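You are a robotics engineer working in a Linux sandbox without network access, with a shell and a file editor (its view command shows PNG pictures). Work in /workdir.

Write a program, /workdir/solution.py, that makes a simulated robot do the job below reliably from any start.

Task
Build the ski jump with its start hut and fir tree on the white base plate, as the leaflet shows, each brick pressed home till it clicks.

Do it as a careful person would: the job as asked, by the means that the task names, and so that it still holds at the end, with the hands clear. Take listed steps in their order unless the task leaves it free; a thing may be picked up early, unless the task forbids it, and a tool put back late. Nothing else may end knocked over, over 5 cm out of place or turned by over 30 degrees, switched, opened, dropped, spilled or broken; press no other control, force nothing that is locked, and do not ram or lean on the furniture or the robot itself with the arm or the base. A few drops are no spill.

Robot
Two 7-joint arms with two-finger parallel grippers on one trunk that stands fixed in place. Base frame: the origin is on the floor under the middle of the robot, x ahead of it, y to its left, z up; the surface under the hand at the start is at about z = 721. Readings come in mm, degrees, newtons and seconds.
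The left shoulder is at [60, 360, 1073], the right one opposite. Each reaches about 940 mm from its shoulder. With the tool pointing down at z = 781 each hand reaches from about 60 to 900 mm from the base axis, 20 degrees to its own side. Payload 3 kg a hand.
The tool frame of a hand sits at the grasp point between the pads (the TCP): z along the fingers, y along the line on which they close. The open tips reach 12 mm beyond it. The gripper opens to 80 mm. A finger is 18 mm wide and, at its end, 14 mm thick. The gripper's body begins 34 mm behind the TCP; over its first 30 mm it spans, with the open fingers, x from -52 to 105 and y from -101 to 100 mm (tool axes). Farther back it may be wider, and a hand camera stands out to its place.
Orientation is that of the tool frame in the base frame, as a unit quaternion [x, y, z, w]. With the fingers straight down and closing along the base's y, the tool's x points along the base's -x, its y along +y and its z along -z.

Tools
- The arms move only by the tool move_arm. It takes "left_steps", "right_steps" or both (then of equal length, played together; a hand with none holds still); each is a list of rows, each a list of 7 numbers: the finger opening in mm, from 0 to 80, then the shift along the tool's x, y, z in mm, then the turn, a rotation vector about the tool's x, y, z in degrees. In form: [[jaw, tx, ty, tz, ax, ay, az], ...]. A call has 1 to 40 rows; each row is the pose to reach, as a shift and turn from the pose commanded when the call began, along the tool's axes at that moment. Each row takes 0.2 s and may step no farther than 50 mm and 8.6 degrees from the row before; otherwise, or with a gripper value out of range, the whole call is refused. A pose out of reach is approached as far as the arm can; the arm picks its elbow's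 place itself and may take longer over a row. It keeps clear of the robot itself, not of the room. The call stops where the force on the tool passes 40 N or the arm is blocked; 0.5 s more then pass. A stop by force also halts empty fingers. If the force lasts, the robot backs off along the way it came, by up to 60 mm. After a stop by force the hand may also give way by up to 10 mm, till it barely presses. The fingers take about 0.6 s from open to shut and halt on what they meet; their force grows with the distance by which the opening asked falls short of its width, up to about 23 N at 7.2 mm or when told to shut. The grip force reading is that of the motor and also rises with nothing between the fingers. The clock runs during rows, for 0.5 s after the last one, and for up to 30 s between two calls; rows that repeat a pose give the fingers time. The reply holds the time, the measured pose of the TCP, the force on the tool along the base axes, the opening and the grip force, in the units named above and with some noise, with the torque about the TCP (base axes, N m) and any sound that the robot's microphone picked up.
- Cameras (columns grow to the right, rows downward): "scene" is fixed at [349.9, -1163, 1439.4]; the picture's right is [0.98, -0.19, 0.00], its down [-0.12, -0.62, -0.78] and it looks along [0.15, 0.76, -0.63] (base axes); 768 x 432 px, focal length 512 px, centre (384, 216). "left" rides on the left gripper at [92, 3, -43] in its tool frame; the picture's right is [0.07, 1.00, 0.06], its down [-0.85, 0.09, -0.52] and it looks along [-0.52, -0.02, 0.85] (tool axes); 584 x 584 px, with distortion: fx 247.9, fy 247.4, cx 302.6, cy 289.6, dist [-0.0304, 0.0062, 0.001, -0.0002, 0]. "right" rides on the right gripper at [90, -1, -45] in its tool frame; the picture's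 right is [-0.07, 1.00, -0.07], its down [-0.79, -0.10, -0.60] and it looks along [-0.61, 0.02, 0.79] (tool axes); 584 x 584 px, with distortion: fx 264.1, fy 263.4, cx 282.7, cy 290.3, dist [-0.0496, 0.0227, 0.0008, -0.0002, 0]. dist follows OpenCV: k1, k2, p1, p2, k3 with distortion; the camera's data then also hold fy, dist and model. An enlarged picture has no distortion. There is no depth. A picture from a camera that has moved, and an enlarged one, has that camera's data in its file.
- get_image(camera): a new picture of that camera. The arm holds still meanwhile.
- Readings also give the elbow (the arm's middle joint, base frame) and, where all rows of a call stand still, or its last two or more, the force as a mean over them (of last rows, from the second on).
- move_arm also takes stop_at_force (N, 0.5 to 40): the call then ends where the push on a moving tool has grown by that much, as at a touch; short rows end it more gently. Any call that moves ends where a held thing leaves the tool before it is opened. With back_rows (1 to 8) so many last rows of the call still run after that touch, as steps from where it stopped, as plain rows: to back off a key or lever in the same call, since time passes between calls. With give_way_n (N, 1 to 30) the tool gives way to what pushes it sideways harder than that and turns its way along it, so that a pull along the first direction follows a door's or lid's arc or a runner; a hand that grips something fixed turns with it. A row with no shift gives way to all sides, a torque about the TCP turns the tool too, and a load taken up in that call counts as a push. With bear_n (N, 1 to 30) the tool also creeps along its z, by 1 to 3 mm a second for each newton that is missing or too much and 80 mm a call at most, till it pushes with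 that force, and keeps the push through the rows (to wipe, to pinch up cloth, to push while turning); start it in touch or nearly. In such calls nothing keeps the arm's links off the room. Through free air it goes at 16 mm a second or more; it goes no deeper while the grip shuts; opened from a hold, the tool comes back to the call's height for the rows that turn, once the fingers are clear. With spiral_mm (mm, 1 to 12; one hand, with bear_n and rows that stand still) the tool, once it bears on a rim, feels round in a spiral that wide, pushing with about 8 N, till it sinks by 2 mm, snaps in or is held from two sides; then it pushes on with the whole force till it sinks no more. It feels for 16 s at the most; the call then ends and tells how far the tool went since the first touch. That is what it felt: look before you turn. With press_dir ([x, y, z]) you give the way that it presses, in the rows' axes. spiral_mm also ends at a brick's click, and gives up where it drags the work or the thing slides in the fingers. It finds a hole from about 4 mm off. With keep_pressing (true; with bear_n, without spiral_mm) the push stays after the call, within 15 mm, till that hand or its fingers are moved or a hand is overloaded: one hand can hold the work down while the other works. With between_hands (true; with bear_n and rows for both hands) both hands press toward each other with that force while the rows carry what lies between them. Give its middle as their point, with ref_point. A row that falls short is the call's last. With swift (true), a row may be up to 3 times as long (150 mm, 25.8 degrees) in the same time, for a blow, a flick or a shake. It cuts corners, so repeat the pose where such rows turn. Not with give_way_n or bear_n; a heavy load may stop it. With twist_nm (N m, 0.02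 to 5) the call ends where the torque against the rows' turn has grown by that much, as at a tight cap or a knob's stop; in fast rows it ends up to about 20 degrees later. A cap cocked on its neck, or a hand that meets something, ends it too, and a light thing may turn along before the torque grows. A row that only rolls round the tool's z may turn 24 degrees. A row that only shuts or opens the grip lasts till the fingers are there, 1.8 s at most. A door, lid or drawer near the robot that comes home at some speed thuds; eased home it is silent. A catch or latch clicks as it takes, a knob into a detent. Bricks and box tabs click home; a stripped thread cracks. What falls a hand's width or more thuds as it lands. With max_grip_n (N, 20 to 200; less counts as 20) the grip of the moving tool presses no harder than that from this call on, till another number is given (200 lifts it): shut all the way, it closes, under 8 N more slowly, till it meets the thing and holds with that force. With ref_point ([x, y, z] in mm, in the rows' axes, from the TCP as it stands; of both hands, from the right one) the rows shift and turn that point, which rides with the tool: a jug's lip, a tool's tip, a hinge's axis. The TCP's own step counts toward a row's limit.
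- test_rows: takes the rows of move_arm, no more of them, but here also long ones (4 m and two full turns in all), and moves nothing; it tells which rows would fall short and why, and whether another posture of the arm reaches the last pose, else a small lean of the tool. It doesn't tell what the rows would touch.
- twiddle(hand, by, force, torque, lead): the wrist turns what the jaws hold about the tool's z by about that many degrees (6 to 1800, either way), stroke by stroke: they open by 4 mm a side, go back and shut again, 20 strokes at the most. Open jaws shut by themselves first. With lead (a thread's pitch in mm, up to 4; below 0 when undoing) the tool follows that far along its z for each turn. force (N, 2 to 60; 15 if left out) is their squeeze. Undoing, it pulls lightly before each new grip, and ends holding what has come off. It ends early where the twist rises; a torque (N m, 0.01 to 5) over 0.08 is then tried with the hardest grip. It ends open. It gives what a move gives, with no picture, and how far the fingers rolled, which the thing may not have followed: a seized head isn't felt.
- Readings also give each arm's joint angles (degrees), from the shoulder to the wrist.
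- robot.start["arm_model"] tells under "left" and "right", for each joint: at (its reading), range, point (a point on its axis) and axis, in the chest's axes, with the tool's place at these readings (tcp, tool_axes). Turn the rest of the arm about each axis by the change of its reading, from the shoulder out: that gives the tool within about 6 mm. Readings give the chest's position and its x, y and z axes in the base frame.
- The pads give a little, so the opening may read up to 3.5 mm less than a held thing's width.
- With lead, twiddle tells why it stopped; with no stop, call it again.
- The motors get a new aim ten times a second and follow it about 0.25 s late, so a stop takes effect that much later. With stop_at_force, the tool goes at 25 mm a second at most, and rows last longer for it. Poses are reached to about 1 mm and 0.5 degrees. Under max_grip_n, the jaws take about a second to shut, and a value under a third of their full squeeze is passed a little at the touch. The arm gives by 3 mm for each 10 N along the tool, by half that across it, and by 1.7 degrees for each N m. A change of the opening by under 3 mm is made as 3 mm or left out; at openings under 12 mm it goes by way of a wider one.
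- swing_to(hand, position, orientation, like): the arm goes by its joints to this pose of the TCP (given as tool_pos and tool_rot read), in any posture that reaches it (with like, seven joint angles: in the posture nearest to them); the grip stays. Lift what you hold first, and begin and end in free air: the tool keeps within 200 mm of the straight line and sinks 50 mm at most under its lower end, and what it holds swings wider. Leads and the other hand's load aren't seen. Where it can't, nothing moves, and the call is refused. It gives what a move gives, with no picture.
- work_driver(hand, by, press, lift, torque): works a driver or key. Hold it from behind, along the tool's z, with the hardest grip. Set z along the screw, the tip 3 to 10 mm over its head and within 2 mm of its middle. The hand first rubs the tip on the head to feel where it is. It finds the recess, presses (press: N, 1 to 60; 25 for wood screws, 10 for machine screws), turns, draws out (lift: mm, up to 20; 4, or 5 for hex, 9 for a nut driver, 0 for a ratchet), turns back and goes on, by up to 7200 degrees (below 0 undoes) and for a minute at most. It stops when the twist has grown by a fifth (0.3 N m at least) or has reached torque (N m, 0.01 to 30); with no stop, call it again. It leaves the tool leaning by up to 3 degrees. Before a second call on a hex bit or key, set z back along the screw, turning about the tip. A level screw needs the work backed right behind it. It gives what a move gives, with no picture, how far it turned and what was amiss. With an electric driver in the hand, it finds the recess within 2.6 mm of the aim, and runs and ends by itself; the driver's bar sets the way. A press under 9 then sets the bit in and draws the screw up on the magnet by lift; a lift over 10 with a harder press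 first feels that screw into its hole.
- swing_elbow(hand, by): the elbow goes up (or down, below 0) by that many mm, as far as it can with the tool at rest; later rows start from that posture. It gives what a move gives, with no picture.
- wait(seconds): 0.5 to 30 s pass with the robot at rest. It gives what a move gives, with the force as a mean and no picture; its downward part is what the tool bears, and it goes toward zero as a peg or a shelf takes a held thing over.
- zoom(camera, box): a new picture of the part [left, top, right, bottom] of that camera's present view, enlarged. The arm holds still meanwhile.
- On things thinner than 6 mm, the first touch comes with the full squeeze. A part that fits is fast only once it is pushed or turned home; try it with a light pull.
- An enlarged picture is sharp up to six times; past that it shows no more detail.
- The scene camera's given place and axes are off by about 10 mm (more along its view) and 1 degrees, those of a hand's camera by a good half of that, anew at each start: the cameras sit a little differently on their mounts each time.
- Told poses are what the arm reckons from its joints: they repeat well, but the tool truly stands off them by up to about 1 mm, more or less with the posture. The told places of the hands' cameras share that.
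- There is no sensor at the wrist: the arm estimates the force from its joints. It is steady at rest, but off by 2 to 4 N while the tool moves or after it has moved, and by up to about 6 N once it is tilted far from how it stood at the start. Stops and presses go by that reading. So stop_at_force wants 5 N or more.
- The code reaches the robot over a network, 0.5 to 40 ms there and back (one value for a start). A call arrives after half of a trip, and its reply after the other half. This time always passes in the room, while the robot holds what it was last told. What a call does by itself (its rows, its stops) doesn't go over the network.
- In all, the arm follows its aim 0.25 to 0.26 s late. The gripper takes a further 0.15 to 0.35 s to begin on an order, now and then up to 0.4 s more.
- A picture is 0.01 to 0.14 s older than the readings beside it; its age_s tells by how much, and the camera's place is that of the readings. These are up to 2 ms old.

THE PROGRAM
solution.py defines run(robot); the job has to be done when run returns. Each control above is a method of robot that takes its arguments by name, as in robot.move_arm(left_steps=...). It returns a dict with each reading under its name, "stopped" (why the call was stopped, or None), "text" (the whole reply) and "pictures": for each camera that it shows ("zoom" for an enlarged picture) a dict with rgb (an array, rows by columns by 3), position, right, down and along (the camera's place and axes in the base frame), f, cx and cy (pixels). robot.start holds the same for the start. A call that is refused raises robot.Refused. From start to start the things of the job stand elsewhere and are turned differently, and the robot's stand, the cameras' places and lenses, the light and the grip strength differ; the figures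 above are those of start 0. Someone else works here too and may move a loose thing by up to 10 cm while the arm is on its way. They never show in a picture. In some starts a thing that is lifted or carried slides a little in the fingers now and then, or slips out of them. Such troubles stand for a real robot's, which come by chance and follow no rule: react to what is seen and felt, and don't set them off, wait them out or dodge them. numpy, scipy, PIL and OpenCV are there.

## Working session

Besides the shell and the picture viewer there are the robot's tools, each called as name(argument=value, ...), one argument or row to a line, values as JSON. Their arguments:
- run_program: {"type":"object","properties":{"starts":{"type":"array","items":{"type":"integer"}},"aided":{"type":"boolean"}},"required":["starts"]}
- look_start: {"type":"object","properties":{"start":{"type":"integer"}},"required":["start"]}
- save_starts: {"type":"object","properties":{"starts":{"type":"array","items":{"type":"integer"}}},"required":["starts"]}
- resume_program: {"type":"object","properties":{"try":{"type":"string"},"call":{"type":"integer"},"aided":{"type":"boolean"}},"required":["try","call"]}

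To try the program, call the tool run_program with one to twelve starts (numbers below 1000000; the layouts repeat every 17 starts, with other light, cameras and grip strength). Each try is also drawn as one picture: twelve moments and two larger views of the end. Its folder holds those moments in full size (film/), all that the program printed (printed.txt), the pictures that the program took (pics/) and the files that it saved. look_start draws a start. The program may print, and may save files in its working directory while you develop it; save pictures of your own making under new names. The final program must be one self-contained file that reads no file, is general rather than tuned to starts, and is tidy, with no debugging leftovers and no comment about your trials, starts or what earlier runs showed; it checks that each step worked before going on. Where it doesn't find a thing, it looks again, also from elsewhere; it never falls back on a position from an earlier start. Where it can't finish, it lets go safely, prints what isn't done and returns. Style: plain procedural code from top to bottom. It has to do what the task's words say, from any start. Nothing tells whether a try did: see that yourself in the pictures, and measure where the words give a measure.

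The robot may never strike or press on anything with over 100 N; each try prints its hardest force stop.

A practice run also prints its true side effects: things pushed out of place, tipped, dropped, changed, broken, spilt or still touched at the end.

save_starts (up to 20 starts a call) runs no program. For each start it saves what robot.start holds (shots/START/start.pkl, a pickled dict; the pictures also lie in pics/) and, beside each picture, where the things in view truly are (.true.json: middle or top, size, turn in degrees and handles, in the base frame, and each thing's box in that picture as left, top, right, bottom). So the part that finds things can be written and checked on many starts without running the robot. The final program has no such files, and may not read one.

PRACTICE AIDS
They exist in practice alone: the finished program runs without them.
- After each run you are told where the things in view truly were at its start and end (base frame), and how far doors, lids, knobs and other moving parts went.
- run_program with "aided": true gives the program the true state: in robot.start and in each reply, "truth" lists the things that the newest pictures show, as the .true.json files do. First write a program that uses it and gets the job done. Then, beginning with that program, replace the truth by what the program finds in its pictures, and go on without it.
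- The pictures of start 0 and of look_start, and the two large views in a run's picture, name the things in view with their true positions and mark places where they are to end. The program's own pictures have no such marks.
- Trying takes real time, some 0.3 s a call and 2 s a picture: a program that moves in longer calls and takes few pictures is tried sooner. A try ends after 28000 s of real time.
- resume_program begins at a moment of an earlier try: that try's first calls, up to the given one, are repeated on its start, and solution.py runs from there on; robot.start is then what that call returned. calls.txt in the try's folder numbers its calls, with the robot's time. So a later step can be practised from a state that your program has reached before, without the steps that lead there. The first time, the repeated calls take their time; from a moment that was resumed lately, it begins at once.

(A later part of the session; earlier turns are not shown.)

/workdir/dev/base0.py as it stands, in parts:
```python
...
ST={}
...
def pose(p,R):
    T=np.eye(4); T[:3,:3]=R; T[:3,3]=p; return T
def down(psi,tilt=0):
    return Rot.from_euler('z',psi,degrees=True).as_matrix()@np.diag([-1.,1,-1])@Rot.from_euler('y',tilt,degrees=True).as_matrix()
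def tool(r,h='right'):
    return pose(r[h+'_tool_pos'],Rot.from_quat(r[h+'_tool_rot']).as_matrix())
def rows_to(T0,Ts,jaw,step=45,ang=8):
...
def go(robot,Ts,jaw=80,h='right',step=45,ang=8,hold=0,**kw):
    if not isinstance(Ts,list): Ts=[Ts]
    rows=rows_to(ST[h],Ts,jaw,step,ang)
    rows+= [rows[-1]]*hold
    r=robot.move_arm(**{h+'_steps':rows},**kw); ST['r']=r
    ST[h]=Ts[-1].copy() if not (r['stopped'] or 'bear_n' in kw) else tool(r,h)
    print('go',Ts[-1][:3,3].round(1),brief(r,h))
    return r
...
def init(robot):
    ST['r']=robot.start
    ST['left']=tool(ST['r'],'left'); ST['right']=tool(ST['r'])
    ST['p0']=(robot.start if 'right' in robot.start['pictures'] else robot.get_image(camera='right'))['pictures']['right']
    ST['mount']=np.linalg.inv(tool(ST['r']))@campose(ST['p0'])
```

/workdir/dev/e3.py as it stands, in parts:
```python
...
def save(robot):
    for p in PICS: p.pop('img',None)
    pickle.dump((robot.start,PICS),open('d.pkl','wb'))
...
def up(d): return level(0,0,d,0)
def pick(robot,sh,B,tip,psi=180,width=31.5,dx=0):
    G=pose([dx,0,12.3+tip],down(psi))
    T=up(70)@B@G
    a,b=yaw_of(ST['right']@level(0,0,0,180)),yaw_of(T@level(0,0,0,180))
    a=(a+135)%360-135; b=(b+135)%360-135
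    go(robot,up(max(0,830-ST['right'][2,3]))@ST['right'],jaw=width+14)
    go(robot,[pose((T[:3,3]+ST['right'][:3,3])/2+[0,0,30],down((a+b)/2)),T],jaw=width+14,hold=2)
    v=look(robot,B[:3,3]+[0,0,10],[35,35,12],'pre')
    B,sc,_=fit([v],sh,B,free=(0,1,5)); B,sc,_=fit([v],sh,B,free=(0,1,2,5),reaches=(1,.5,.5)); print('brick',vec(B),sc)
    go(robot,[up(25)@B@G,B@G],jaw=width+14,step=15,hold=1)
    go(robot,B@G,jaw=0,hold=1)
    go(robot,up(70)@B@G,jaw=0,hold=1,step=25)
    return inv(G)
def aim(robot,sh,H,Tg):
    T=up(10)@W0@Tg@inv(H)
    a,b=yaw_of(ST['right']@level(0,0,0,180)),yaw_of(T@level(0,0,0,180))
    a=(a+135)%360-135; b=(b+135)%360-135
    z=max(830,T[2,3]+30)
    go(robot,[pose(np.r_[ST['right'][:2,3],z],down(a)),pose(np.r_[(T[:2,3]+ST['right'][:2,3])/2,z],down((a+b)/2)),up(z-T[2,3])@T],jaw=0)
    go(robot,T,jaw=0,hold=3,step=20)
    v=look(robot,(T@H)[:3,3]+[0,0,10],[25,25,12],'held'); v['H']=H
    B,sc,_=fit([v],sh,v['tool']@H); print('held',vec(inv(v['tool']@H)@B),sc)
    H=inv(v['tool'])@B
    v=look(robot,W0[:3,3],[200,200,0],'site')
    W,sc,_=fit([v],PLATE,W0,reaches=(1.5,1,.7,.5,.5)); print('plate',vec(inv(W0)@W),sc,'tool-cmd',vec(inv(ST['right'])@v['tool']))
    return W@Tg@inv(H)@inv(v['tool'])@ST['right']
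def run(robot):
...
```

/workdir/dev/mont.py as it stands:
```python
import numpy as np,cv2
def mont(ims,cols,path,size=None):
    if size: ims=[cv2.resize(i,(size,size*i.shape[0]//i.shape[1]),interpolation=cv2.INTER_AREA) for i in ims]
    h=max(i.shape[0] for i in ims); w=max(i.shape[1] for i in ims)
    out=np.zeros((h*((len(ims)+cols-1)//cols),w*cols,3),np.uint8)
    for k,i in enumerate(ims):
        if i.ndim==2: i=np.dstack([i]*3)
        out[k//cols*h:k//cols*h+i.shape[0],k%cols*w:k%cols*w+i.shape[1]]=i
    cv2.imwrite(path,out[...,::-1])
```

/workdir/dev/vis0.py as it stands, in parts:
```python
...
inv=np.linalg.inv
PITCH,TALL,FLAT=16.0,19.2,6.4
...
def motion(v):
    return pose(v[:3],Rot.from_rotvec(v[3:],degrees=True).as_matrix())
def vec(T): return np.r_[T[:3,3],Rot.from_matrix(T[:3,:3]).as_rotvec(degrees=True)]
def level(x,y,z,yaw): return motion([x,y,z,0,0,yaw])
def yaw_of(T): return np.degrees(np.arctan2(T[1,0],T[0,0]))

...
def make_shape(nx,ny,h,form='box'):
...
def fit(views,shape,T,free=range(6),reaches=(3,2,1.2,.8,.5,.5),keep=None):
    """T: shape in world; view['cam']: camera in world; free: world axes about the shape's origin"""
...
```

View /workdir/pics/a.png

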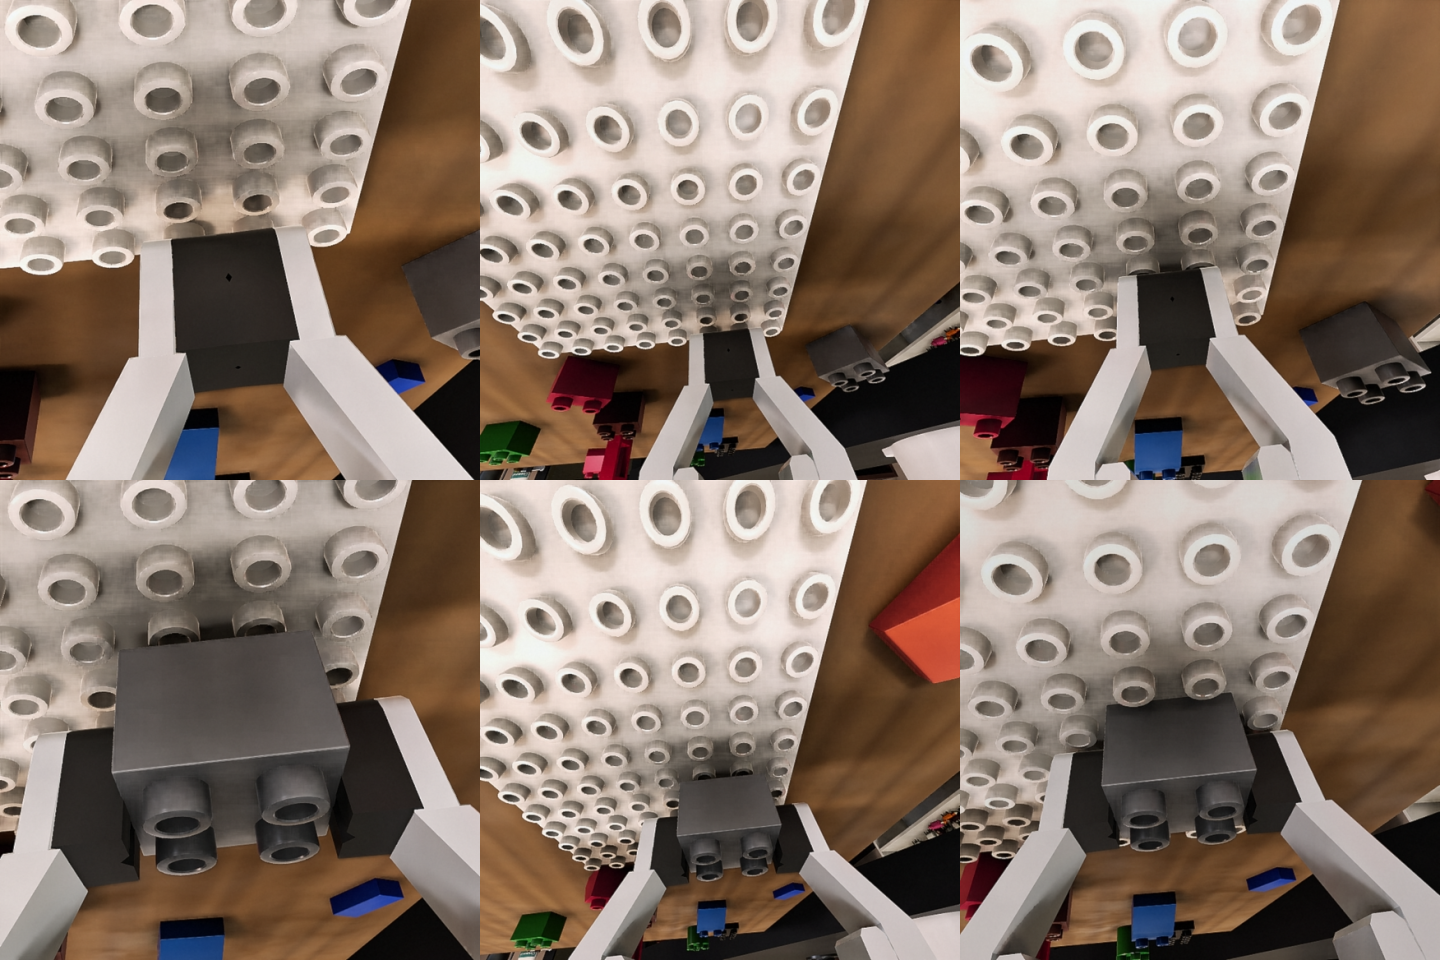

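```bash
cd /workdir; python3 -c "
import sys,glob; sys.path.insert(0,'dev')
from mont import *
F=sorted(glob.glob('runs/008_start0/pics/*zoom.png'))[:1]+sorted(glob.glob('runs/008_start0/film/*'))[1:3]
print(F)
I=[cv2.imread(f)[...,::-1] for f in F]
mont([I[0],I[1][200:432,350:582],I[2][200:432,350:582]],3,'pics/a.png',350)
"
python3 - <<'E'
s=open('dev/e3.py').read()
s=s.replace("""    B,sc,_=fit([v],sh,B,free=(0,1,5)); B,sc,_""","""    B,sc,_=fit([v],sh,B,free=(0,1,5))
    if sc<.5:
        t=min([t for t in v['truth'] if abs(t['size'][0]-sh['size'][0])<1 and abs(t['size'][1]-sh['size'][1])<1],key=lambda t:np.hypot(*(t['centre'][:2]-B[:2,3])))
        print('moved',t); y=yaw_of(B); y+=(t['yaw']-y+90)%180-90
        return pick(robot,sh,level(*t['centre'][:2],721,y),tip,psi,width,dx)
    B,sc,_""")
s=s[:s.index("def run")]+"""
def press(robot,T,jaw,seq=(6,4.5,3.5,2.5,1.5,.5,-.5,-1.5,-2.5,-3.5,-5,-6.5)):
    print('FINAL z',T[2,3])
    for dz in seq:
        r=go(robot,up(dz)@T,jaw=0,hold=1)
        if 'heard' in r: break
    z=r['right_tool_pos'][2]-T[2,3]
    go(robot,up(z)@T,jaw=0,hold=1)
    go(robot,up(z)@T,jaw=jaw,hold=2)
    go(robot,up(40)@T,jaw=jaw,step=20)
def run(robot):
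    init(robot)
    go(robot,pose([400,330,1050],down(0)),h='left')
    sh=make_shape(4,2,TALL)
    H=pick(robot,sh,level(541.5,-628,721,-44),7)
    press(robot,aim(robot,sh,H,level(-64,-32,6.4,0)),42)
    sh=make_shape(2,2,TALL)
    H=pick(robot,sh,level(401,-417,721,-98),7)
    press(robot,aim(robot,sh,H,level(-16,-32,6.4,0)),42)
    sh=make_shape(3,2,TALL,'slope')
    H=pick(robot,sh,level(388.4,-248.1,721,-58),7)
    press(robot,aim(robot,sh,H,level(24,-32+1,6.4,0)),42)
    sh=make_shape(1,2,FLAT,'tile')
    H=pick(robot,sh,level(349.3,-336.7,721,-176),1)
    press(robot,aim(robot,sh,H,level(56,-32,6.4,0)),42,(6,4.5,3.5,2.5,1.5,.5))
    save(robot)
"""
open('dev/e3.py','w').write(s)
E
cat dev/base0.py dev/vis0.py dev/e3.py > solution.py
```

```text
['runs/008_start0/pics/005_zoom.png', 'runs/008_start0/film/01_9s.png', 'runs/008_start0/film/02_15s.png']
```

View /workdir/pics/a.png

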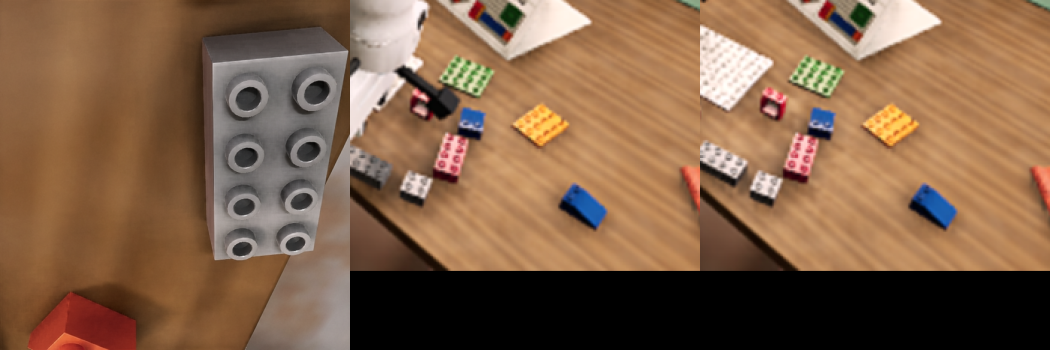

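run_program(
  starts=[0],
  aided=true,
)

```text
start 0: the program ran to its end; ended at 109 s after 93 calls; force stops 0; side effects: none; picture: runs/009_start0/film.png
truly, at the start (base frame, mm): white base plate middle [567.0, -448.0, 727.0], turned 130.0 degrees; grey two-by-four brick middle [541.0, -629.0, 733.0], turned 136.0 degrees; grey two-by-two brick middle [401.0, -418.0, 733.0], turned 82.0 degrees; blue two-by-three sloped brick middle [388.0, -249.0, 733.0], turned -58.0 degrees; red two-by-four brick middle [648.0, -668.0, 733.0], turned -125.0 degrees; blue two-by-three sloped brick middle [702.0, -613.0, 733.0], turned 59.0 degrees; grey two-by-two brick middle [586.0, -704.0, 733.0], turned 142.0 degrees; blue two-by-three sloped brick middle [782.0, -771.0, 733.0], turned -55.0 degrees; blue one-by-two building tile middle [349.0, -337.0, 724.0], turned -86.0 degrees; orange two-by-two sloped brick middle [519.0, -551.0, 733.0], turned 93.0 degrees; yellow three-by-four building plate middle [796.0, -636.0, 727.0], turned 25.0 degrees; red one-by-two window frame middle [641.0, -577.0, 743.0], turned -51.0 degrees; red one-by-two window frame middle [435.0, -138.0, 743.0], turned 139.0 degrees; black two-by-four building plate middle [282.0, -148.0, 727.0], turned -54.0 degrees; brown two-by-two brick middle [484.0, -265.0, 733.0], turned -61.0 degrees; red two-by-two sloped brick middle [527.0, -307.0, 733.0], turned 92.0 degrees
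truly, at the end (base frame, mm): white base plate middle [568.0, -444.0, 727.0], turned 130.0 degrees; grey two-by-four brick middle [502.0, -416.0, 742.0], turned 130.0 degrees; grey two-by-two brick middle [533.0, -452.0, 740.0], turned 130.0 degrees; blue two-by-three sloped brick middle [562.0, -482.0, 746.0], turned -50.0 degrees; red two-by-four brick middle [648.0, -668.0, 733.0], turned -125.0 degrees; blue two-by-three sloped brick middle [702.0, -613.0, 733.0], turned 59.0 degrees; grey two-by-two brick middle [586.0, -704.0, 733.0], turned 142.0 degrees; blue two-by-three sloped brick middle [782.0, -771.0, 733.0], turned -55.0 degrees; blue one-by-two building tile middle [579.0, -510.0, 735.0], turned 41.0 degrees; orange two-by-two sloped brick middle [519.0, -551.0, 733.0], turned 93.0 degrees; yellow three-by-four building plate middle [796.0, -636.0, 727.0], turned 25.0 degrees; red one-by-two window frame middle [641.0, -577.0, 743.0], turned -51.0 degrees; red one-by-two window frame middle [435.0, -138.0, 743.0], turned 139.0 degrees; black two-by-four building plate middle [282.0, -148.0, 727.0], turned -54.0 degrees; brown two-by-two brick middle [484.0, -265.0, 733.0], turned -61.0 degrees; red two-by-two sloped brick middle [527.0, -307.0, 733.0], turned 92.0 degrees
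3.6 p=[558.7, -486.2, 830.3] e=[130.31   0.5    0.27] F=[-0.6, 0.1, -1.5] M=[0.02, -0.15, 0.05] o=45.9 g=0.0 []
go [ 349.3 -336.7  804.3] t=87.7 p=[349.1, -337.6, 804.5] e=[4.24 0.11 0.  ] F=[-0.4, 0.4, -0.6] M=[-0.01, -0.17, -0.03] o=45.9 g=0.1 []
brick [ 349.5  -336.6   720.86   -0.     -0.   -175.78] 0.9122574534926832
go [ 349.5 -336.6  734.2] t=89.7 p=[350.0, -336.7, 734.1] e=[4.24 0.11 0.12] F=[-1.1, 0.5, 0.9] M=[-0.14, -0.08, 0.19] o=45.9 g=0.0 []
go [ 349.5 -336.6  734.2] t=91.0 p=[350.0, -336.7, 734.0] e=[4.24 0.11 0.12] F=[-1.0, 0.5, 1.0] M=[-0.14, -0.09, 0.18] o=31.3 g=22.5 []
go [ 349.5 -336.6  804.2] t=92.5 p=[349.4, -336.9, 804.3] e=[ 4.01 -0.11 -0.12] F=[0.9, -0.1, -0.3] M=[0.06, 0.0, 0.0] o=31.3 g=23.2 []
go [ 578.7 -510.8  830. ] t=98.1 p=[578.4, -511.3, 830.4] e=[129.95   0.26   0.01] F=[-0.4, 0.8, 0.6] M=[-0.04, 0.01, 0.08] o=31.3 g=22.8 []
go [ 578.7 -510.8  750.7] t=100.0 p=[578.2, -511.2, 751.1] e=[129.84   0.26   0.01] F=[-0.5, 0.0, -0.5] M=[0.0, -0.12, 0.01] o=31.3 g=23.0 []
held [ 0.13 -0.01 -2.4   0.16 -0.43 -0.02] 0.8965255256505031
plate [-2.03  0.55 -0.89 -0.1   0.55  0.7 ] 0.17323457735253506 tool-cmd [-0.08  0.65 -0.38 -0.05  0.17  0.12]
FINAL z 741.3456354907931
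go [ 579.3 -508.4  747.3] t=101.0 p=[579.2, -508.7, 747.9] e=[130.82  -1.29   0.21] F=[-0.1, -0.5, 0.9] M=[0.11, -0.1, 0.17] o=31.3 g=22.6 []
go [ 579.3 -508.4  745.8] t=101.9 p=[579.5, -508.7, 747.2] e=[130.82  -1.34   0.11] F=[-0.4, -1.2, 3.5] M=[0.14, -0.13, 0.16] o=31.3 g=23.0 []
go [ 579.3 -508.4  744.8] t=102.8 p=[579.6, -508.7, 747.2] e=[130.82  -1.34   0.11] F=[-1.8, -0.9, 5.2] M=[0.16, -0.13, 0.16] o=31.3 g=23.0 []
go [ 579.3 -508.4  743.8] t=103.8 p=[579.7, -508.7, 747.1] e=[130.82  -1.28  -0.04] F=[-2.7, -0.9, 7.5] M=[0.17, -0.13, 0.18] o=31.3 g=22.8 []
go [ 579.3 -508.4  742.8] t=104.7 p=[579.7, -508.7, 747.1] e=[130.82  -1.18  -0.09] F=[-1.1, -1.4, 8.9] M=[0.16, -0.17, 0.17] o=31.3 g=22.7 []
go [ 579.3 -508.4  741.8] t=105.6 p=[579.7, -508.8, 747.0] e=[130.82  -1.18  -0.09] F=[-1.7, -1.2, 11.1] M=[0.18, -0.16, 0.17] o=31.3 g=23.1 []
go [ 579.3 -508.4  747. ] t=106.5 p=[578.9, -508.6, 747.1] e=[130.82  -1.44   0.16] F=[-0.1, -0.9, 0.5] M=[0.07, -0.12, 0.12] o=31.3 g=23.3 []
go [ 579.3 -508.4  747. ] t=107.8 p=[578.9, -508.6, 747.1] e=[130.82  -1.44   0.16] F=[-0.4, -1.0, -0.2] M=[0.05, -0.12, 0.13] o=42.2 g=0.1 []
go [ 579.3 -508.4  781.3] t=108.7 p=[578.7, -508.1, 780.9] e=[130.82  -1.44   0.16] F=[-0.2, -0.8, 0.5] M=[0.08, -0.03, -0.12] o=42.2 g=0.1 []
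```

```bash
cd /workdir; d=$(ls -d runs/* | tail -1); grep -a -A14 '^held\|^moved' $d/printed.txt | sed 's/M=[^]]*]//; s/t=[0-9.]* //' | cut -c1-170 | head -70
```

```text
held [-0.43 -0.04 -0.28 -0.01  0.09 -0.01] 0.8604034081007531
plate [-0.1  -0.15 -0.05  0.01  0.09 -0.01] 0.6211299511193196 tool-cmd [ 0.5   0.24 -0.03  0.11 -0.18  0.03]
FINAL z 746.9887473025024
go [ 501.6 -418.6  753. ] p=[501.8, -419.0, 752.8] e=[129.95   0.15   0.31] F=[-1.1, 0.1, -0.6]  o=31.0 g=22.9 []
go [ 501.6 -418.6  751.5] p=[501.5, -419.2, 751.7] e=[129.95   0.15   0.31] F=[-1.3, -0.1, -0.6]  o=31.0 g=22.8 []
go [ 501.6 -418.6  750.5] p=[501.7, -418.8, 750.6] e=[129.95   0.15   0.31] F=[-1.5, -0.2, -0.7]  o=31.0 g=23.2 []
go [ 501.6 -418.6  749.5] p=[501.8, -418.7, 750.4] e=[129.95   0.15   0.31] F=[-1.8, -0.2, 1.9]  o=31.0 g=22.9 []
go [ 501.6 -418.6  748.5] p=[501.8, -418.7, 750.3] e=[129.95   0.15   0.31] F=[-2.7, -0.2, 4.6]  o=31.0 g=23.0 []
go [ 501.6 -418.6  747.5] p=[501.8, -418.7, 750.2] e=[129.95   0.15   0.31] F=[-3.4, 0.0, 7.4]  o=31.0 g=23.5 []
go [ 501.6 -418.6  746.5] p=[501.8, -418.7, 750.1] e=[129.95   0.15   0.31] F=[-4.1, -0.1, 10.0]  o=31.0 g=23.0 []
go [ 501.6 -418.6  745.5] p=[501.8, -419.1, 750.1] e=[129.95   0.15   0.31] F=[-5.1, 0.1, 12.9]  o=31.0 g=22.8 []
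go [ 501.6 -418.6  744.5] p=[501.8, -419.1, 750.0] e=[129.95   0.2    0.16] F=[-5.7, 0.3, 15.5]  o=31.0 g=23.1 []
go [ 501.6 -418.6  743.5] p=[501.9, -419.1, 750.0] e=[129.95   0.2    0.16] F=[-5.6, 0.2, 15.4]  o=31.0 g=22.8 []
go [ 501.6 -418.6  742. ] p=[502.0, -419.1, 749.8] e=[129.84   0.2    0.16] F=[-7.2, 0.4, 20.6]  o=31.0 g=22.3 []
go [ 501.6 -418.6  740.5] p=[502.0, -419.1, 749.7] e=[129.95   0.3    0.11] F=[-5.9, 0.2, 22.5]  o=31.0 g=23.3 []
--
held [-0.53 -0.    0.25  0.18 -0.17 -0.06] 0.8604124348064996
plate [-0.09 -0.57  0.11  0.03 -0.03  0.04] 0.5278249809698011 tool-cmd [ 0.34  0.57  0.01  0.09 -0.03 -0.04]
FINAL z 746.532926949405
go [ 532.6 -455.7  752.5] p=[532.4, -456.2, 752.5] e=[129.95  -0.05  -0.1 ] F=[0.0, 0.1, 0.3]  o=31.0 g=23.4 []
go [ 532.6 -455.7  751. ] p=[532.3, -456.2, 750.9] e=[129.95  -0.05  -0.1 ] F=[0.2, 0.2, 0.0]  o=31.0 g=22.8 []
go [ 532.6 -455.7  750. ] p=[532.2, -456.0, 749.9] e=[129.95  -0.05  -0.1 ] F=[0.2, 0.4, 0.1]  o=31.0 g=22.5 []
go [ 532.6 -455.7  749. ] p=[532.2, -456.0, 749.7] e=[129.95  -0.05  -0.1 ] F=[-0.3, 0.4, 2.5]  o=31.0 g=22.9 []
go [ 532.6 -455.7  748. ] p=[532.2, -456.0, 749.4] e=[129.95  -0.05  -0.1 ] F=[-0.8, 0.5, 5.1]  o=31.0 g=22.7 []
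go [ 532.6 -455.7  747. ] p=[532.2, -456.0, 749.4] e=[129.95  -0.05  -0.1 ] F=[-1.0, 0.5, 5.6]  o=31.0 g=23.1 []
go [ 532.6 -455.7  746. ] p=[532.2, -456.2, 749.4] e=[129.95  -0.05  -0.1 ] F=[-1.7, 0.6, 7.9]  o=31.0 g=22.8 []
go [ 532.6 -455.7  745. ] p=[532.2, -456.2, 749.2] e=[129.95  -0.05  -0.1 ] F=[-2.7, 0.6, 10.6]  o=31.0 g=23.6 []
go [ 532.6 -455.7  744. ] p=[532.4, -456.2, 748.2] e=[129.95  -0.05  -0.1 ] F=[-2.6, 0.1, 10.5]  o=31.0 g=22.6 []
go [ 532.6 -455.7  743. ] p=[532.4, -456.1, 746.4] e=[129.95  -0.05  -0.1 ] F=[-2.1, -0.5, 10.0]  o=31.0 g=22.9 ['heard: click']
go [ 532.6 -455.7  746.4] p=[532.2, -455.9, 746.4] e=[129.95  -0.05  -0.1 ] F=[-0.3, 0.0, 0.4]  o=31.0 g=23.0 []
go [ 532.6 -455.7  746.4] p=[532.2, -456.0, 746.4] e=[129.94  -0.37   0.3 ] F=[-0.2, 0.1, -0.2]  o=42.2 g=0.0 []
--
held [-0.64  0.01 -0.04  0.12  0.43 -0.15] 0.8430418670984648
plate [ 0.09 -0.56  0.18 -0.    0.02  0.01] 0.42585398112954165 tool-cmd [ 0.21  0.49 -0.07  0.1   0.11  0.26]
FINAL z 746.8478157098373
go [ 559.1 -485.9  752.8] p=[558.6, -485.6, 752.8] e=[130.31   0.5    0.27] F=[-0.1, -0.6, 0.5]  o=31.0 g=22.5 []
go [ 559.1 -485.9  751.3] p=[558.9, -485.8, 751.7] e=[130.2    0.5    0.27] F=[-0.3, -0.3, 0.4]  o=31.0 g=22.9 []
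go [ 559.1 -485.9  750.3] p=[558.7, -485.8, 750.6] e=[130.2    0.4    0.32] F=[-0.3, -0.2, 0.8]  o=31.0 g=23.3 []
go [ 559.1 -485.9  749.3] p=[558.8, -485.8, 750.6] e=[130.31   0.4    0.32] F=[-0.6, -0.2, 3.2]  o=31.0 g=23.0 []
go [ 559.1 -485.9  748.3] p=[558.9, -485.8, 750.6] e=[130.31   0.3    0.37] F=[-1.5, 0.0, 5.8]  o=31.0 g=23.1 []
go [ 559.1 -485.9  747.3] p=[559.0, -485.8, 750.5] e=[130.31   0.3    0.37] F=[-2.4, 0.0, 8.5]  o=31.0 g=23.0 []
go [ 559.1 -485.9  746.3] p=[559.4, -486.0, 750.6] e=[130.31   0.25   0.26] F=[-2.4, 0.0, 9.7]  o=31.0 g=23.1 []
go [ 559.1 -485.9  745.3] p=[559.9, -486.1, 750.6] e=[130.31   0.25   0.26] F=[-3.1, 0.1, 12.0]  o=31.0 g=22.6 []
go [ 559.1 -485.9  744.3] p=[560.1, -486.1, 750.6] e=[130.31   0.46   0.17] F=[-2.3, -0.3, 14.0]  o=31.0 g=23.0 []
go [ 559.1 -485.9  743.3] p=[560.1, -486.1, 750.6] e=[130.31   0.56   0.12] F=[-4.0, 0.2, 17.4]  o=31.0 g=23.0 []
go [ 559.1 -485.9  741.8] p=[560.2, -486.1, 750.5] e=[130.31   0.62  -0.03] F=[-4.7, -0.2, 21.4]  o=31.0 g=23.2 []
go [ 559.1 -485.9  740.3] p=[560.3, -486.1, 750.5] e=[130.31   0.51   0.02] F=[-6.3, 0.4, 23.3]  o=31.0 g=23.1 []
--
held [ 0.13 -0.01 -2.4   0.16 -0.43 -0.02] 0.8965255256505031
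plate [-2.03  0.55 -0.89 -0.1   0.55  0.7 ] 0.17323457735253506 tool-cmd [-0.08  0.65 -0.38 -0.05  0.17  0.12]
FINAL z 741.3456354907931
go [ 579.3 -508.4  747.3] p=[579.2, -508.7, 747.9] e=[130.82  -1.29   0.21] F=[-0.1, -0.5, 0.9]  o=31.3 g=22.6 []
go [ 579.3 -508.4  745.8] p=[579.5, -508.7, 747.2] e=[130.82  -1.34   0.11] F=[-0.4, -1.2, 3.5]  o=31.3 g=23.0 []
go [ 579.3 -508.4  744.8] p=[579.6, -508.7, 747.2] e=[130.82  -1.34   0.11] F=[-1.8, -0.9, 5.2]  o=31.3 g=23.0 []
go [ 579.3 -508.4  743.8] p=[579.7, -508.7, 747.1] e=[130.82  -1.28  -0.04] F=[-2.7, -0.9, 7.5]  o=31.3 g=22.8 []
go [ 579.3 -508.4  742.8] p=[579.7, -508.7, 747.1] e=[130.82  -1.18  -0.09] F=[-1.1, -1.4, 8.9]  o=31.3 g=22.7 []
go [ 579.3 -508.4  741.8] p=[579.7, -508.8, 747.0] e=[130.82  -1.18  -0.09] F=[-1.7, -1.2, 11.1]  o=31.3 g=23.1 []
go [ 579.3 -508.4  747. ] p=[578.9, -508.6, 747.1] e=[130.82  -1.44   0.16] F=[-0.1, -0.9, 0.5]  o=31.3 g=23.3 []
go [ 579.3 -508.4  747. ] p=[578.9, -508.6, 747.1] e=[130.82  -1.44   0.16] F=[-0.4, -1.0, -0.2]  o=42.2 g=0.1 []
go [ 579.3 -508.4  781.3] p=[578.7, -508.1, 780.9] e=[130.82  -1.44   0.16] F=[-0.2, -0.8, 0.5]  o=42.2 g=0.1 []
```

```bash
cd /workdir; d=runs/009_start0; grep -a -A4 '740.[35]\] t' $d/printed.txt | cut -c1-170; python3 -c "
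import sys,glob,pickle; sys.path.insert(0,'dev')
from mont import *
s,P=pickle.load(open('$d/d.pkl','rb'))
for p in P: print(p['tag'],[(t['name'][:12],t['centre'],t['yaw'],t['tilt']) for t in p['truth'] if t['centre'][2]>735 and 'window' not in t['name'] or 'base' in t['name']])
mont([P[i]['rgb'] for i in (1,7,10,11)],4,'pics/a.png',400)
"
```

```text
go [ 501.6 -418.6  740.5] t=28.2 p=[502.0, -419.1, 749.7] e=[129.95   0.3    0.11] F=[-5.9, 0.2, 22.5] M=[0.09, -0.03, 0.13] o=31.0 g=23.3 []
go [ 501.6 -418.6  749.7] t=29.2 p=[501.2, -418.8, 749.7] e=[129.95   0.35   0.21] F=[-1.1, -0.7, 0.5] M=[0.06, -0.21, 0.1] o=31.0 g=22.8 []
go [ 501.6 -418.6  749.7] t=30.7 p=[501.2, -418.8, 749.7] e=[129.95   0.35   0.21] F=[-0.9, -0.7, -0.5] M=[0.17, -0.08, 0.13] o=41.9 g=0.1 []
go [ 501.6 -418.6  787. ] t=31.6 p=[500.7, -418.8, 786.3] e=[129.95   0.3    0.37] F=[-0.3, -0.2, -0.6] M=[-0.02, -0.07, -0.1] o=41.9 g=0.1 []
go [ 501.6 -418.6  830. ] t=32.8 p=[501.4, -419.1, 829.8] e=[129.95   0.3    0.37] F=[-0.8, -0.5, -0.3] M=[0.03, 0.01, 0.1] o=45.9 g=0.0 []
--
go [ 400.8 -417.   740.3] t=36.7 p=[400.9, -417.4, 740.1] e=[82.46 -0.15  0.17] F=[-0.8, 0.6, 0.1] M=[-0.18, -0.07, 0.13] o=45.9 g=0.1 []
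go [ 400.8 -417.   740.3] t=38.2 p=[400.8, -417.3, 740.1] e=[82.46 -0.15  0.17] F=[-0.8, 0.7, 0.1] M=[-0.2, -0.07, 0.13] o=31.0 g=23.1 []
go [ 400.8 -417.   810.3] t=39.5 p=[400.7, -417.6, 810.5] e=[82.46 -0.15  0.17] F=[-0.4, 0.5, -1.3] M=[-0.06, -0.07, -0.09] o=31.0 g=22.6 []
go [ 532.4 -455.6  830. ] t=41.4 p=[532.2, -456.1, 829.6] e=[130.2    0.06  -0.15] F=[-1.0, 0.3, -1.3] M=[0.04, -0.07, 0.02] o=31.0 g=22.9 []
go [ 532.4 -455.6  756.7] t=43.4 p=[532.1, -455.9, 756.6] e=[129.95  -0.05  -0.1 ] F=[-0.1, -0.1, -0.1] M=[0.01, 0.06, 0.14] o=31.0 g=23.1 []
held [-0.53 -0.    0.25  0.18 -0.17 -0.06] 0.8604124348064996
--
go [ 559.1 -485.9  740.3] t=79.0 p=[560.3, -486.1, 750.5] e=[130.31   0.51   0.02] F=[-6.3, 0.4, 23.3] M=[0.26, 0.07, 0.11] o=31.0 g=23.1 []
go [ 559.1 -485.9  750.5] t=79.9 p=[559.1, -486.0, 750.4] e=[130.31   0.5    0.27] F=[-0.2, -0.1, 0.1] M=[0.09, 0.05, 0.09] o=31.0 g=22.7 []
go [ 559.1 -485.9  750.5] t=81.4 p=[559.1, -486.0, 750.4] e=[130.31   0.5    0.27] F=[-0.1, -0.2, -0.2] M=[0.1, 0.03, 0.1] o=41.9 g=0.0 []
go [ 559.1 -485.9  786.8] t=82.4 p=[559.4, -486.1, 787.0] e=[130.31   0.5    0.27] F=[-0.7, 0.2, -1.5] M=[-0.05, -0.1, 0.01] o=41.9 g=0.0 []
go [ 559.1 -485.9  830. ] t=83.6 p=[558.7, -486.2, 830.3] e=[130.31   0.5    0.27] F=[-0.6, 0.1, -1.5] M=[0.02, -0.15, 0.05] o=45.9 g=0.0 []
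pre [('white base p', [567.0, -448.0, 727.0], 130.0, 0)]
held [('white base p', [567.0, -448.0, 727.0], 130.0, 0), ('grey two-by-', [501.0, -420.0, 749.0], 130.0, 0)]
site [('white base p', [567.0, -448.0, 727.0], 130.0, 0), ('grey two-by-', [501.0, -420.0, 749.0], 130.0, 0)]
pre [('white base p', [567.0, -448.0, 727.0], 130.0, 0), ('grey two-by-', [501.0, -420.0, 742.0], 130.0, 0)]
held [('white base p', [567.0, -448.0, 727.0], 130.0, 0), ('grey two-by-', [501.0, -420.0, 742.0], 130.0, 0), ('grey two-by-', [532.0, -457.0, 750.0], 130.0, 0)]
site [('white base p', [567.0, -448.0, 727.0], 130.0, 0), ('grey two-by-', [501.0, -420.0, 742.0], 130.0, 0), ('grey two-by-', [532.0, -457.0, 750.0], 130.0, 0)]
pre [('white base p', [567.0, -449.0, 727.0], 130.0, 0), ('grey two-by-', [501.0, -420.0, 742.0], 130.0, 0), ('grey two-by-', [532.0, -457.0, 740.0], 130.0, 0)]
held [('white base p', [567.0, -449.0, 727.0], 130.0, 0), ('grey two-by-', [501.0, -420.0, 742.0], 130.0, 0), ('grey two-by-', [532.0, -457.0, 740.0], 130.0, 0), ('blue two-by-', [558.0, -487.0, 749.0], -50.0, 0)]
site [('white base p', [567.0, -449.0, 727.0], 130.0, 0), ('grey two-by-', [501.0, -420.0, 742.0], 130.0, 0), ('grey two-by-', [532.0, -457.0, 740.0], 130.0, 0), ('blue two-by-', [558.0, -487.0, 749.0], -50.0, 0)]
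pre [('white base p', [569.0, -446.0, 727.0], 131.0, 0), ('grey two-by-', [504.0, -418.0, 742.0], 131.0, 0), ('grey two-by-', [535.0, -454.0, 740.0], 131.0, 0), ('blue two-by-', [561.0, -485.0, 743.0], -49.0, 0)]
held [('white base p', [569.0, -446.0, 727.0], 131.0, 0), ('grey two-by-', [504.0, -418.0, 742.0], 131.0, 0), ('grey two-by-', [535.0, -454.0, 740.0], 131.0, 0), ('blue two-by-', [561.0, -484.0, 743.0], -49.0, 2), ('blue one-by-', [578.0, -513.0, 739.0], 40.0, 0)]
site [('white base p', [569.0, -446.0, 727.0], 131.0, 0), ('grey two-by-', [504.0, -418.0, 742.0], 131.0, 0), ('grey two-by-', [535.0, -454.0, 740.0], 131.0, 0), ('blue two-by-', [561.0, -484.0, 743.0], -49.0, 2), ('blue one-by-', [578.0, -513.0, 739.0], 40.0, 0)]
```

View /workdir/pics/a.png

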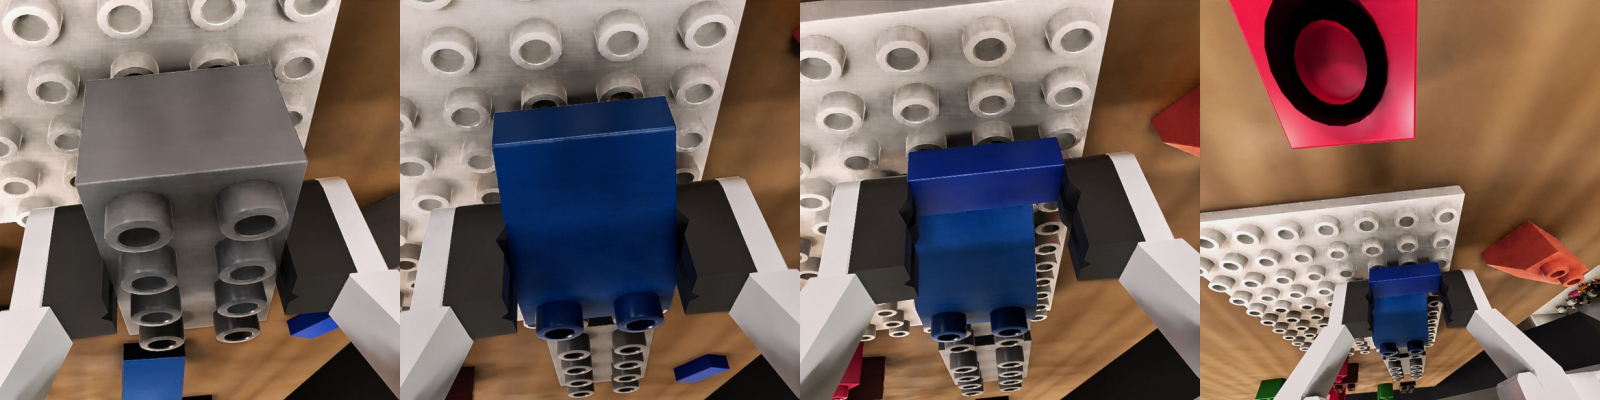

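```bash
cd /workdir; python3 - <<'E'
s=open('dev/e3.py').read()
s=s[:s.index("def press")]
s=s.replace("return W@Tg@inv(H)@inv(v['tool'])@ST['right']","W0[:]=level(*W[:3,3],yaw_of(W)); return W@Tg@inv(H)").replace("reaches=(1.5,1,.7,.5,.5)","reaches=(3,2,1.5,1,.7,.5,.5)")
s+="""
def mv(robot,T,C,jaw=0,hold=0,tag='',**kw):
    rows=rows_to(ST['right'],[C],jaw,kw.pop('step',10)); rows+=[rows[-1]]*hold
    r=robot.move_arm(right_steps=rows,**kw); ST['r']=r; ST['right']=C if not r['stopped'] else tool(r)
    A=tool(r); e=np.r_[A[:3,3]-T[:3,3],vec(A@inv(T))[3:]]
    if tag: print(tag,'cmd',C[:3,3]-T[:3,3],'err',e,'F',r['right_wrist_force'],r.get('heard',''),r['stopped'] or '')
    return r,e
def nudge(C,e): return pose(C[:3,3]+e[:3],motion(e)[:3,:3]@C[:3,:3])
def settle(robot,T,tag=''):
    C=up(7)@T
    r,e=mv(robot,T,C,hold=1)
    for dz in (6,5.2,4.6,4.0):
        C=nudge(C,-e*.8*[1,1,0,1,1,1]); C[2,3]=T[2,3]+dz
        r,e=mv(robot,T,C,tag=tag)
    return C
def press(robot,T,C,seq):
    f0=np.array(ST['r']['right_wrist_force'])
    for dz in seq:
        f=ST['r']['right_wrist_force']-f0
        C=C.copy(); C[2,3]=T[2,3]+dz; C[:2,3]+=f[:2]/8
        r,e=mv(robot,T,C,tag='press')
        if 'heard' in r or r['right_wrist_force'][2]>34: break
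    C=tool(r)
    mv(robot,T,C,hold=1,tag='unload'); mv(robot,T,C,jaw=42,tag='open'); mv(robot,T,up(40)@C,jaw=42)
def run(robot):
    init(robot)
    go(robot,pose([400,330,1050],down(0)),h='left')
    sh=make_shape(4,2,TALL)
    H=pick(robot,sh,level(541.5,-628,721,-44),7)
    T=aim(robot,sh,H,level(-64,-32,6.4,0))
    press(robot,T,settle(robot,T,'settle'),np.arange(2.5,-14,-1.5))
    sh=make_shape(2,2,TALL)
    H=pick(robot,sh,level(401,-417,721,-98),7)
    T0=aim(robot,sh,H,level(0,-32,6.4,0))
    for ax,vals in ((0,(0,.3,-.3,.6,-.6,.9,-.9,1.3,-1.3)),(1,(.3,-.3,.6,-.6,.9,-.9,1.3,-1.3)),(5,(1,2,3,4))):
        for d in vals:
            T=T0@motion(np.eye(6)[ax]*d)
            C=settle(robot,T); C=C.copy(); C[2,3]=T[2,3]+1.2
            mv(robot,T,C,hold=1,tag=f'probe {ax} {d}')
            mv(robot,T,up(6)@C)
    T0=aim(robot,sh,H,level(0,-32,6.4,0))
    T=T0@motion([1,1,0,0,0,0]); C=settle(robot,T)
    r,e=mv(robot,T0,C,hold=5,bear_n=20,spiral_mm=3,tag='spiral'); print(r['text'][-500:])
    save(robot)
"""
open('dev/e4.py','w').write(s)
E
cat dev/base0.py dev/vis0.py dev/e4.py > solution.py; echo 'print' >/dev/null; cat >> solution.py <<'E'
    print(' '*2500)
E
```

```text
(no output)
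```

run_program(
  starts=[0],
  aided=true,
)

```text
start 0: the program ran to its end; ended at 172 s after 195 calls; force stops 0; side effects: jump is still touched; picture: runs/010_start0/film.png
truly, at the start (base frame, mm): white base plate middle [567.0, -448.0, 727.0], turned 130.0 degrees; grey two-by-four brick middle [541.0, -629.0, 733.0], turned 136.0 degrees; grey two-by-two brick middle [401.0, -418.0, 733.0], turned 82.0 degrees; blue two-by-three sloped brick middle [388.0, -249.0, 733.0], turned -58.0 degrees; red two-by-four brick middle [648.0, -668.0, 733.0], turned -125.0 degrees; blue two-by-three sloped brick middle [702.0, -613.0, 733.0], turned 59.0 degrees; grey two-by-two brick middle [586.0, -704.0, 733.0], turned 142.0 degrees; blue two-by-three sloped brick middle [782.0, -771.0, 733.0], turned -55.0 degrees; blue one-by-two building tile middle [349.0, -337.0, 724.0], turned -86.0 degrees; orange two-by-two sloped brick middle [519.0, -551.0, 733.0], turned 93.0 degrees; yellow three-by-four building plate middle [796.0, -636.0, 727.0], turned 25.0 degrees; red one-by-two window frame middle [641.0, -577.0, 743.0], turned -51.0 degrees; red one-by-two window frame middle [435.0, -138.0, 743.0], turned 139.0 degrees; black two-by-four building plate middle [282.0, -148.0, 727.0], turned -54.0 degrees; brown two-by-two brick middle [484.0, -265.0, 733.0], turned -61.0 degrees; red two-by-two sloped brick middle [527.0, -307.0, 733.0], turned 92.0 degrees
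truly, at the end (base frame, mm): white base plate middle [571.0, -448.0, 727.0], turned 130.0 degrees; grey two-by-four brick middle [505.0, -419.0, 739.0], turned 130.0 degrees; grey two-by-two brick middle [546.0, -469.0, 739.0], turned 130.0 degrees; blue two-by-three sloped brick middle [388.0, -249.0, 733.0], turned -58.0 degrees; red two-by-four brick middle [648.0, -668.0, 733.0], turned -125.0 degrees; blue two-by-three sloped brick middle [702.0, -613.0, 733.0], turned 59.0 degrees; grey two-by-two brick middle [586.0, -704.0, 733.0], turned 142.0 degrees; blue two-by-three sloped brick middle [782.0, -771.0, 733.0], turned -55.0 degrees; blue one-by-two building tile middle [349.0, -337.0, 724.0], turned -86.0 degrees; orange two-by-two sloped brick middle [519.0, -551.0, 733.0], turned 93.0 degrees; yellow three-by-four building plate middle [796.0, -636.0, 727.0], turned 25.0 degrees; red one-by-two window frame middle [641.0, -577.0, 743.0], turned -51.0 degrees; red one-by-two window frame middle [435.0, -138.0, 743.0], turned 139.0 degrees; black two-by-four building plate middle [282.0, -148.0, 727.0], turned -54.0 degrees; brown two-by-two brick middle [484.0, -265.0, 733.0], turned -61.0 degrees; red two-by-two sloped brick middle [527.0, -307.0, 733.0], turned 92.0 degrees
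```

```bash
cd /workdir; d=$(ls -d runs/* | tail -1); grep -av '^go\|^right\|^chest' $d/printed.txt | cut -c1-400 | sed 's/  */ /g'
```

```text
brick [ 541.8 -627.54 721.12 0. 0. -43.86] 0.9213022789818691
held [-0.46 -0.04 -0.28 -0.04 0.08 0.01] 0.8543252635999596
plate [-0.11 -0.15 -0. 0.02 0.09 0. ] 0.6189343346237286 tool-cmd [ 0.22 0.29 -0.06 -0.1 0.12 0. ]
settle cmd [ 0.19 -0.19 6. ] err [ 0.56 -0.56 5.82 0.26 -0.11 -0.01] F [-0.6, 0.4, -0.7] 
settle cmd [-0.25 0.25 5.2 ] err [-0.74 -0.16 5.52 0.26 -0.11 -0.01] F [-1.3, -0.1, -0.7] 
settle cmd [0.34 0.38 4.6 ] err [-0.04 -0.46 4.52 -0.21 -0.02 0.1 ] F [-1.0, -0.4, -0.2] 
settle cmd [0.37 0.74 4. ] err [ 0.06 0.54 4.42 -0.21 -0.02 0.1 ] F [-0.6, -0.5, -0.3] 
press cmd [0.37 0.74 2.5 ] err [ 0.26 0.54 3.22 -0.21 -0.02 0.1 ] F [-1.1, 0.1, 2.1] 
press cmd [0.31 0.82 1. ] err [ 0.26 0.54 3.22 -0.21 -0.02 0.1 ] F [-2.4, 0.0, 5.7] 
press cmd [ 0.09 0.88 -0.5 ] err [ 0.26 0.54 3.02 -0.21 -0.02 0.1 ] F [-3.6, 0.2, 10.0] 
press cmd [-0.29 0.97 -2. ] err [ 0.36 0.54 2.92 -0.21 -0.02 0.1 ] F [-4.3, 0.2, 12.7] 
press cmd [-0.75 1.05 -3.5 ] err [ 0.36 0.54 2.92 -0.25 -0.12 0.1 ] F [-3.0, -0.1, 15.1] 
press cmd [-1.05 1.1 -5. ] err [ 0.36 0.44 2.72 -0.25 -0.12 0.1 ] F [-4.4, -0.1, 19.9] 
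press cmd [-1.53 1.15 -6.5 ] err [ 0.36 0.44 2.62 -0.2 -0.28 -0.01] F [-3.1, -0.6, 22.1] 
press cmd [-1.84 1.14 -8. ] err [ 0.26 0.34 0.32 -0.25 -0.12 -0.01] F [-2.4, -0.4, 21.4] 
press cmd [-2.06 1.15 -9.5 ] err [ 0.16 0.44 -0.18 -0.25 -0.12 -0.01] F [-2.9, -0.9, 23.7] click 
unload cmd [ 0.16 0.44 -0.18] err [-0.04 0.44 -0.18 -0.25 -0.12 -0.01] F [-1.2, 0.2, 0.0] 
open cmd [ 0.16 0.44 -0.18] err [ 0.06 0.54 -0.18 -0.25 -0.12 -0.01] F [-0.8, 0.1, -0.6] 
brick [ 400.54 -417.16 721.09 -0. -0. -97.71] 0.8976453726214648
held [-1.07 -0.08 -0.02 -0.16 -0. 0.17] 0.8435184659454815
plate [ 0.05 0.4 0.21 0.02 -0.06 0.03] 0.4803295627535572 tool-cmd [-0.22 0.3 -0.31 0.07 0.09 -0.04]
probe 0 0 cmd [-0.04 0.22 1.2 ] err [ 0.24 -0.17 3.78 -0.02 0.28 0.12] F [-2.7, 1.7, 7.8] 
probe 0 0.3 cmd [0.65 0.12 1.2 ] err [ 1.15 -0.44 3.98 0.14 0.07 -0.24] F [-3.5, 1.1, 6.8] 
probe 0 -0.3 cmd [ 0.06 -0.4 1.2 ] err [-0.07 -0.3 2.78 -0.1 -0.44 -0.24] F [-1.9, -0.3, 3.8] 
probe 0 0.6 cmd [-0.33 -0.06 1.2 ] err [-0.05 -0.01 3.08 -0.12 0.07 0.12] F [-0.7, 0.6, 2.6] 
probe 0 -0.6 cmd [0.65 0.25 1.2 ] err [ 0.92 -0.53 3.78 -0.01 -0.24 0.12] F [-2.1, -0.5, 8.3] 
probe 0 0.9 cmd [0.28 0.09 1.2 ] err [-0.34 0.02 3.08 -0.37 -0.19 -0.13] F [-2.0, 0.5, 3.7] 
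probe 0 -0.9 cmd [0.2 0.51 1.2 ] err [ 0.21 0.04 4.08 0.14 0.07 -0.13] F [-1.8, -0.2, 6.7] 
probe 0 1.3 cmd [0.06 0.22 1.2 ] err [ 0.51 0.13 3.88 0.29 0.13 -0.13] F [-2.7, 0.1, 5.8] 
probe 0 -1.3 cmd [0.34 0.69 1.2 ] err [ 0.67 -0.07 3.78 -0.1 -0.44 -0.13] F [-2.6, 1.1, 7.3] 
probe 1 0.3 cmd [0.5 0.32 1.2 ] err [ 0.27 -0.48 3.08 0.24 0.03 -0.13] F [-1.3, 0.1, 3.7] 
probe 1 -0.3 cmd [0.22 0.11 1.2 ] err [-0.29 -0.26 2.98 -0.06 -0.08 0.02] F [-2.2, 0.8, 4.3] 
probe 1 0.6 cmd [0.72 0.27 1.2 ] err [ 0.8 -0.08 3.78 -0.16 -0.04 -0.13] F [-1.1, 0.6, 7.1] 
probe 1 -0.6 cmd [-0.17 0.65 1.2 ] err [-0.12 -0.25 3.98 -0.16 -0.04 -0.13] F [-0.2, 0.3, 6.8] 
probe 1 0.9 cmd [0.39 0.29 1.2 ] err [ 0.43 0.11 2.68 -0.06 -0.08 0.02] F [-1.8, 0.3, 5.2] 
probe 1 -0.9 cmd [0.01 0.54 1.2 ] err [-0.35 0.26 2.68 0.25 -0.23 -0.03] F [0.5, -0.3, 2.9] 
probe 1 1.3 cmd [0.36 0.59 1.2 ] err [ 0.24 0.26 2.68 0.09 -0.03 0.02] F [-1.0, 2.1, 2.8] 
probe 1 -1.3 cmd [0.43 0.56 1.2 ] err [ 0.44 -0.4 2.58 0.09 -0.03 0.02] F [-2.2, 0.3, 3.6] 
probe 5 1 cmd [0.28 0.86 1.2 ] err [ 0.14 0.53 2.58 0.04 0.12 -0.42] F [-1.6, 0.0, 3.2] 
probe 5 2 cmd [0.04 0.94 1.2 ] err [ 0.14 -0.07 2.38 -0.07 0.17 0.33] F [-0.2, 0.5, 2.4] 
probe 5 3 cmd [-0.28 0.3 1.2 ] err [-0.26 -0.57 2.28 -0.22 -0.14 -0.16] F [-0.8, -1.6, 2.5] 
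probe 5 4 cmd [0.36 0.7 1.2 ] err [ 0.34 0.03 1.88 -0.38 0.07 0.28] F [-0.9, 0.3, 3.1] 
held [-1.14 -0.08 -0.02 -0.17 0.12 0.08] 0.8247027892327985
plate [-0.3 -0.23 0.5 0.32 -0.74 0.22] 0.15609755584476134 tool-cmd [ 0.29 0.33 -0.18 0.03 -0.22 0.01]
spiral cmd [-0.13 -0.63 4.01] err [ 3.61 0.42 -0.77 0. 0.46 -0.44] F [-0.1, 1.0, -0.6] click stopped in row 6 (right hand): it sank and bears again, or is held from two sides; the commanded pose is now the measured one
.0
the right tool went since the first touch: [3.3, 1.6, -2.1]
heard: click
stopped in row 6 (right hand): it sank and bears again, or is held from two sides; the commanded pose is now the measured one
 
```

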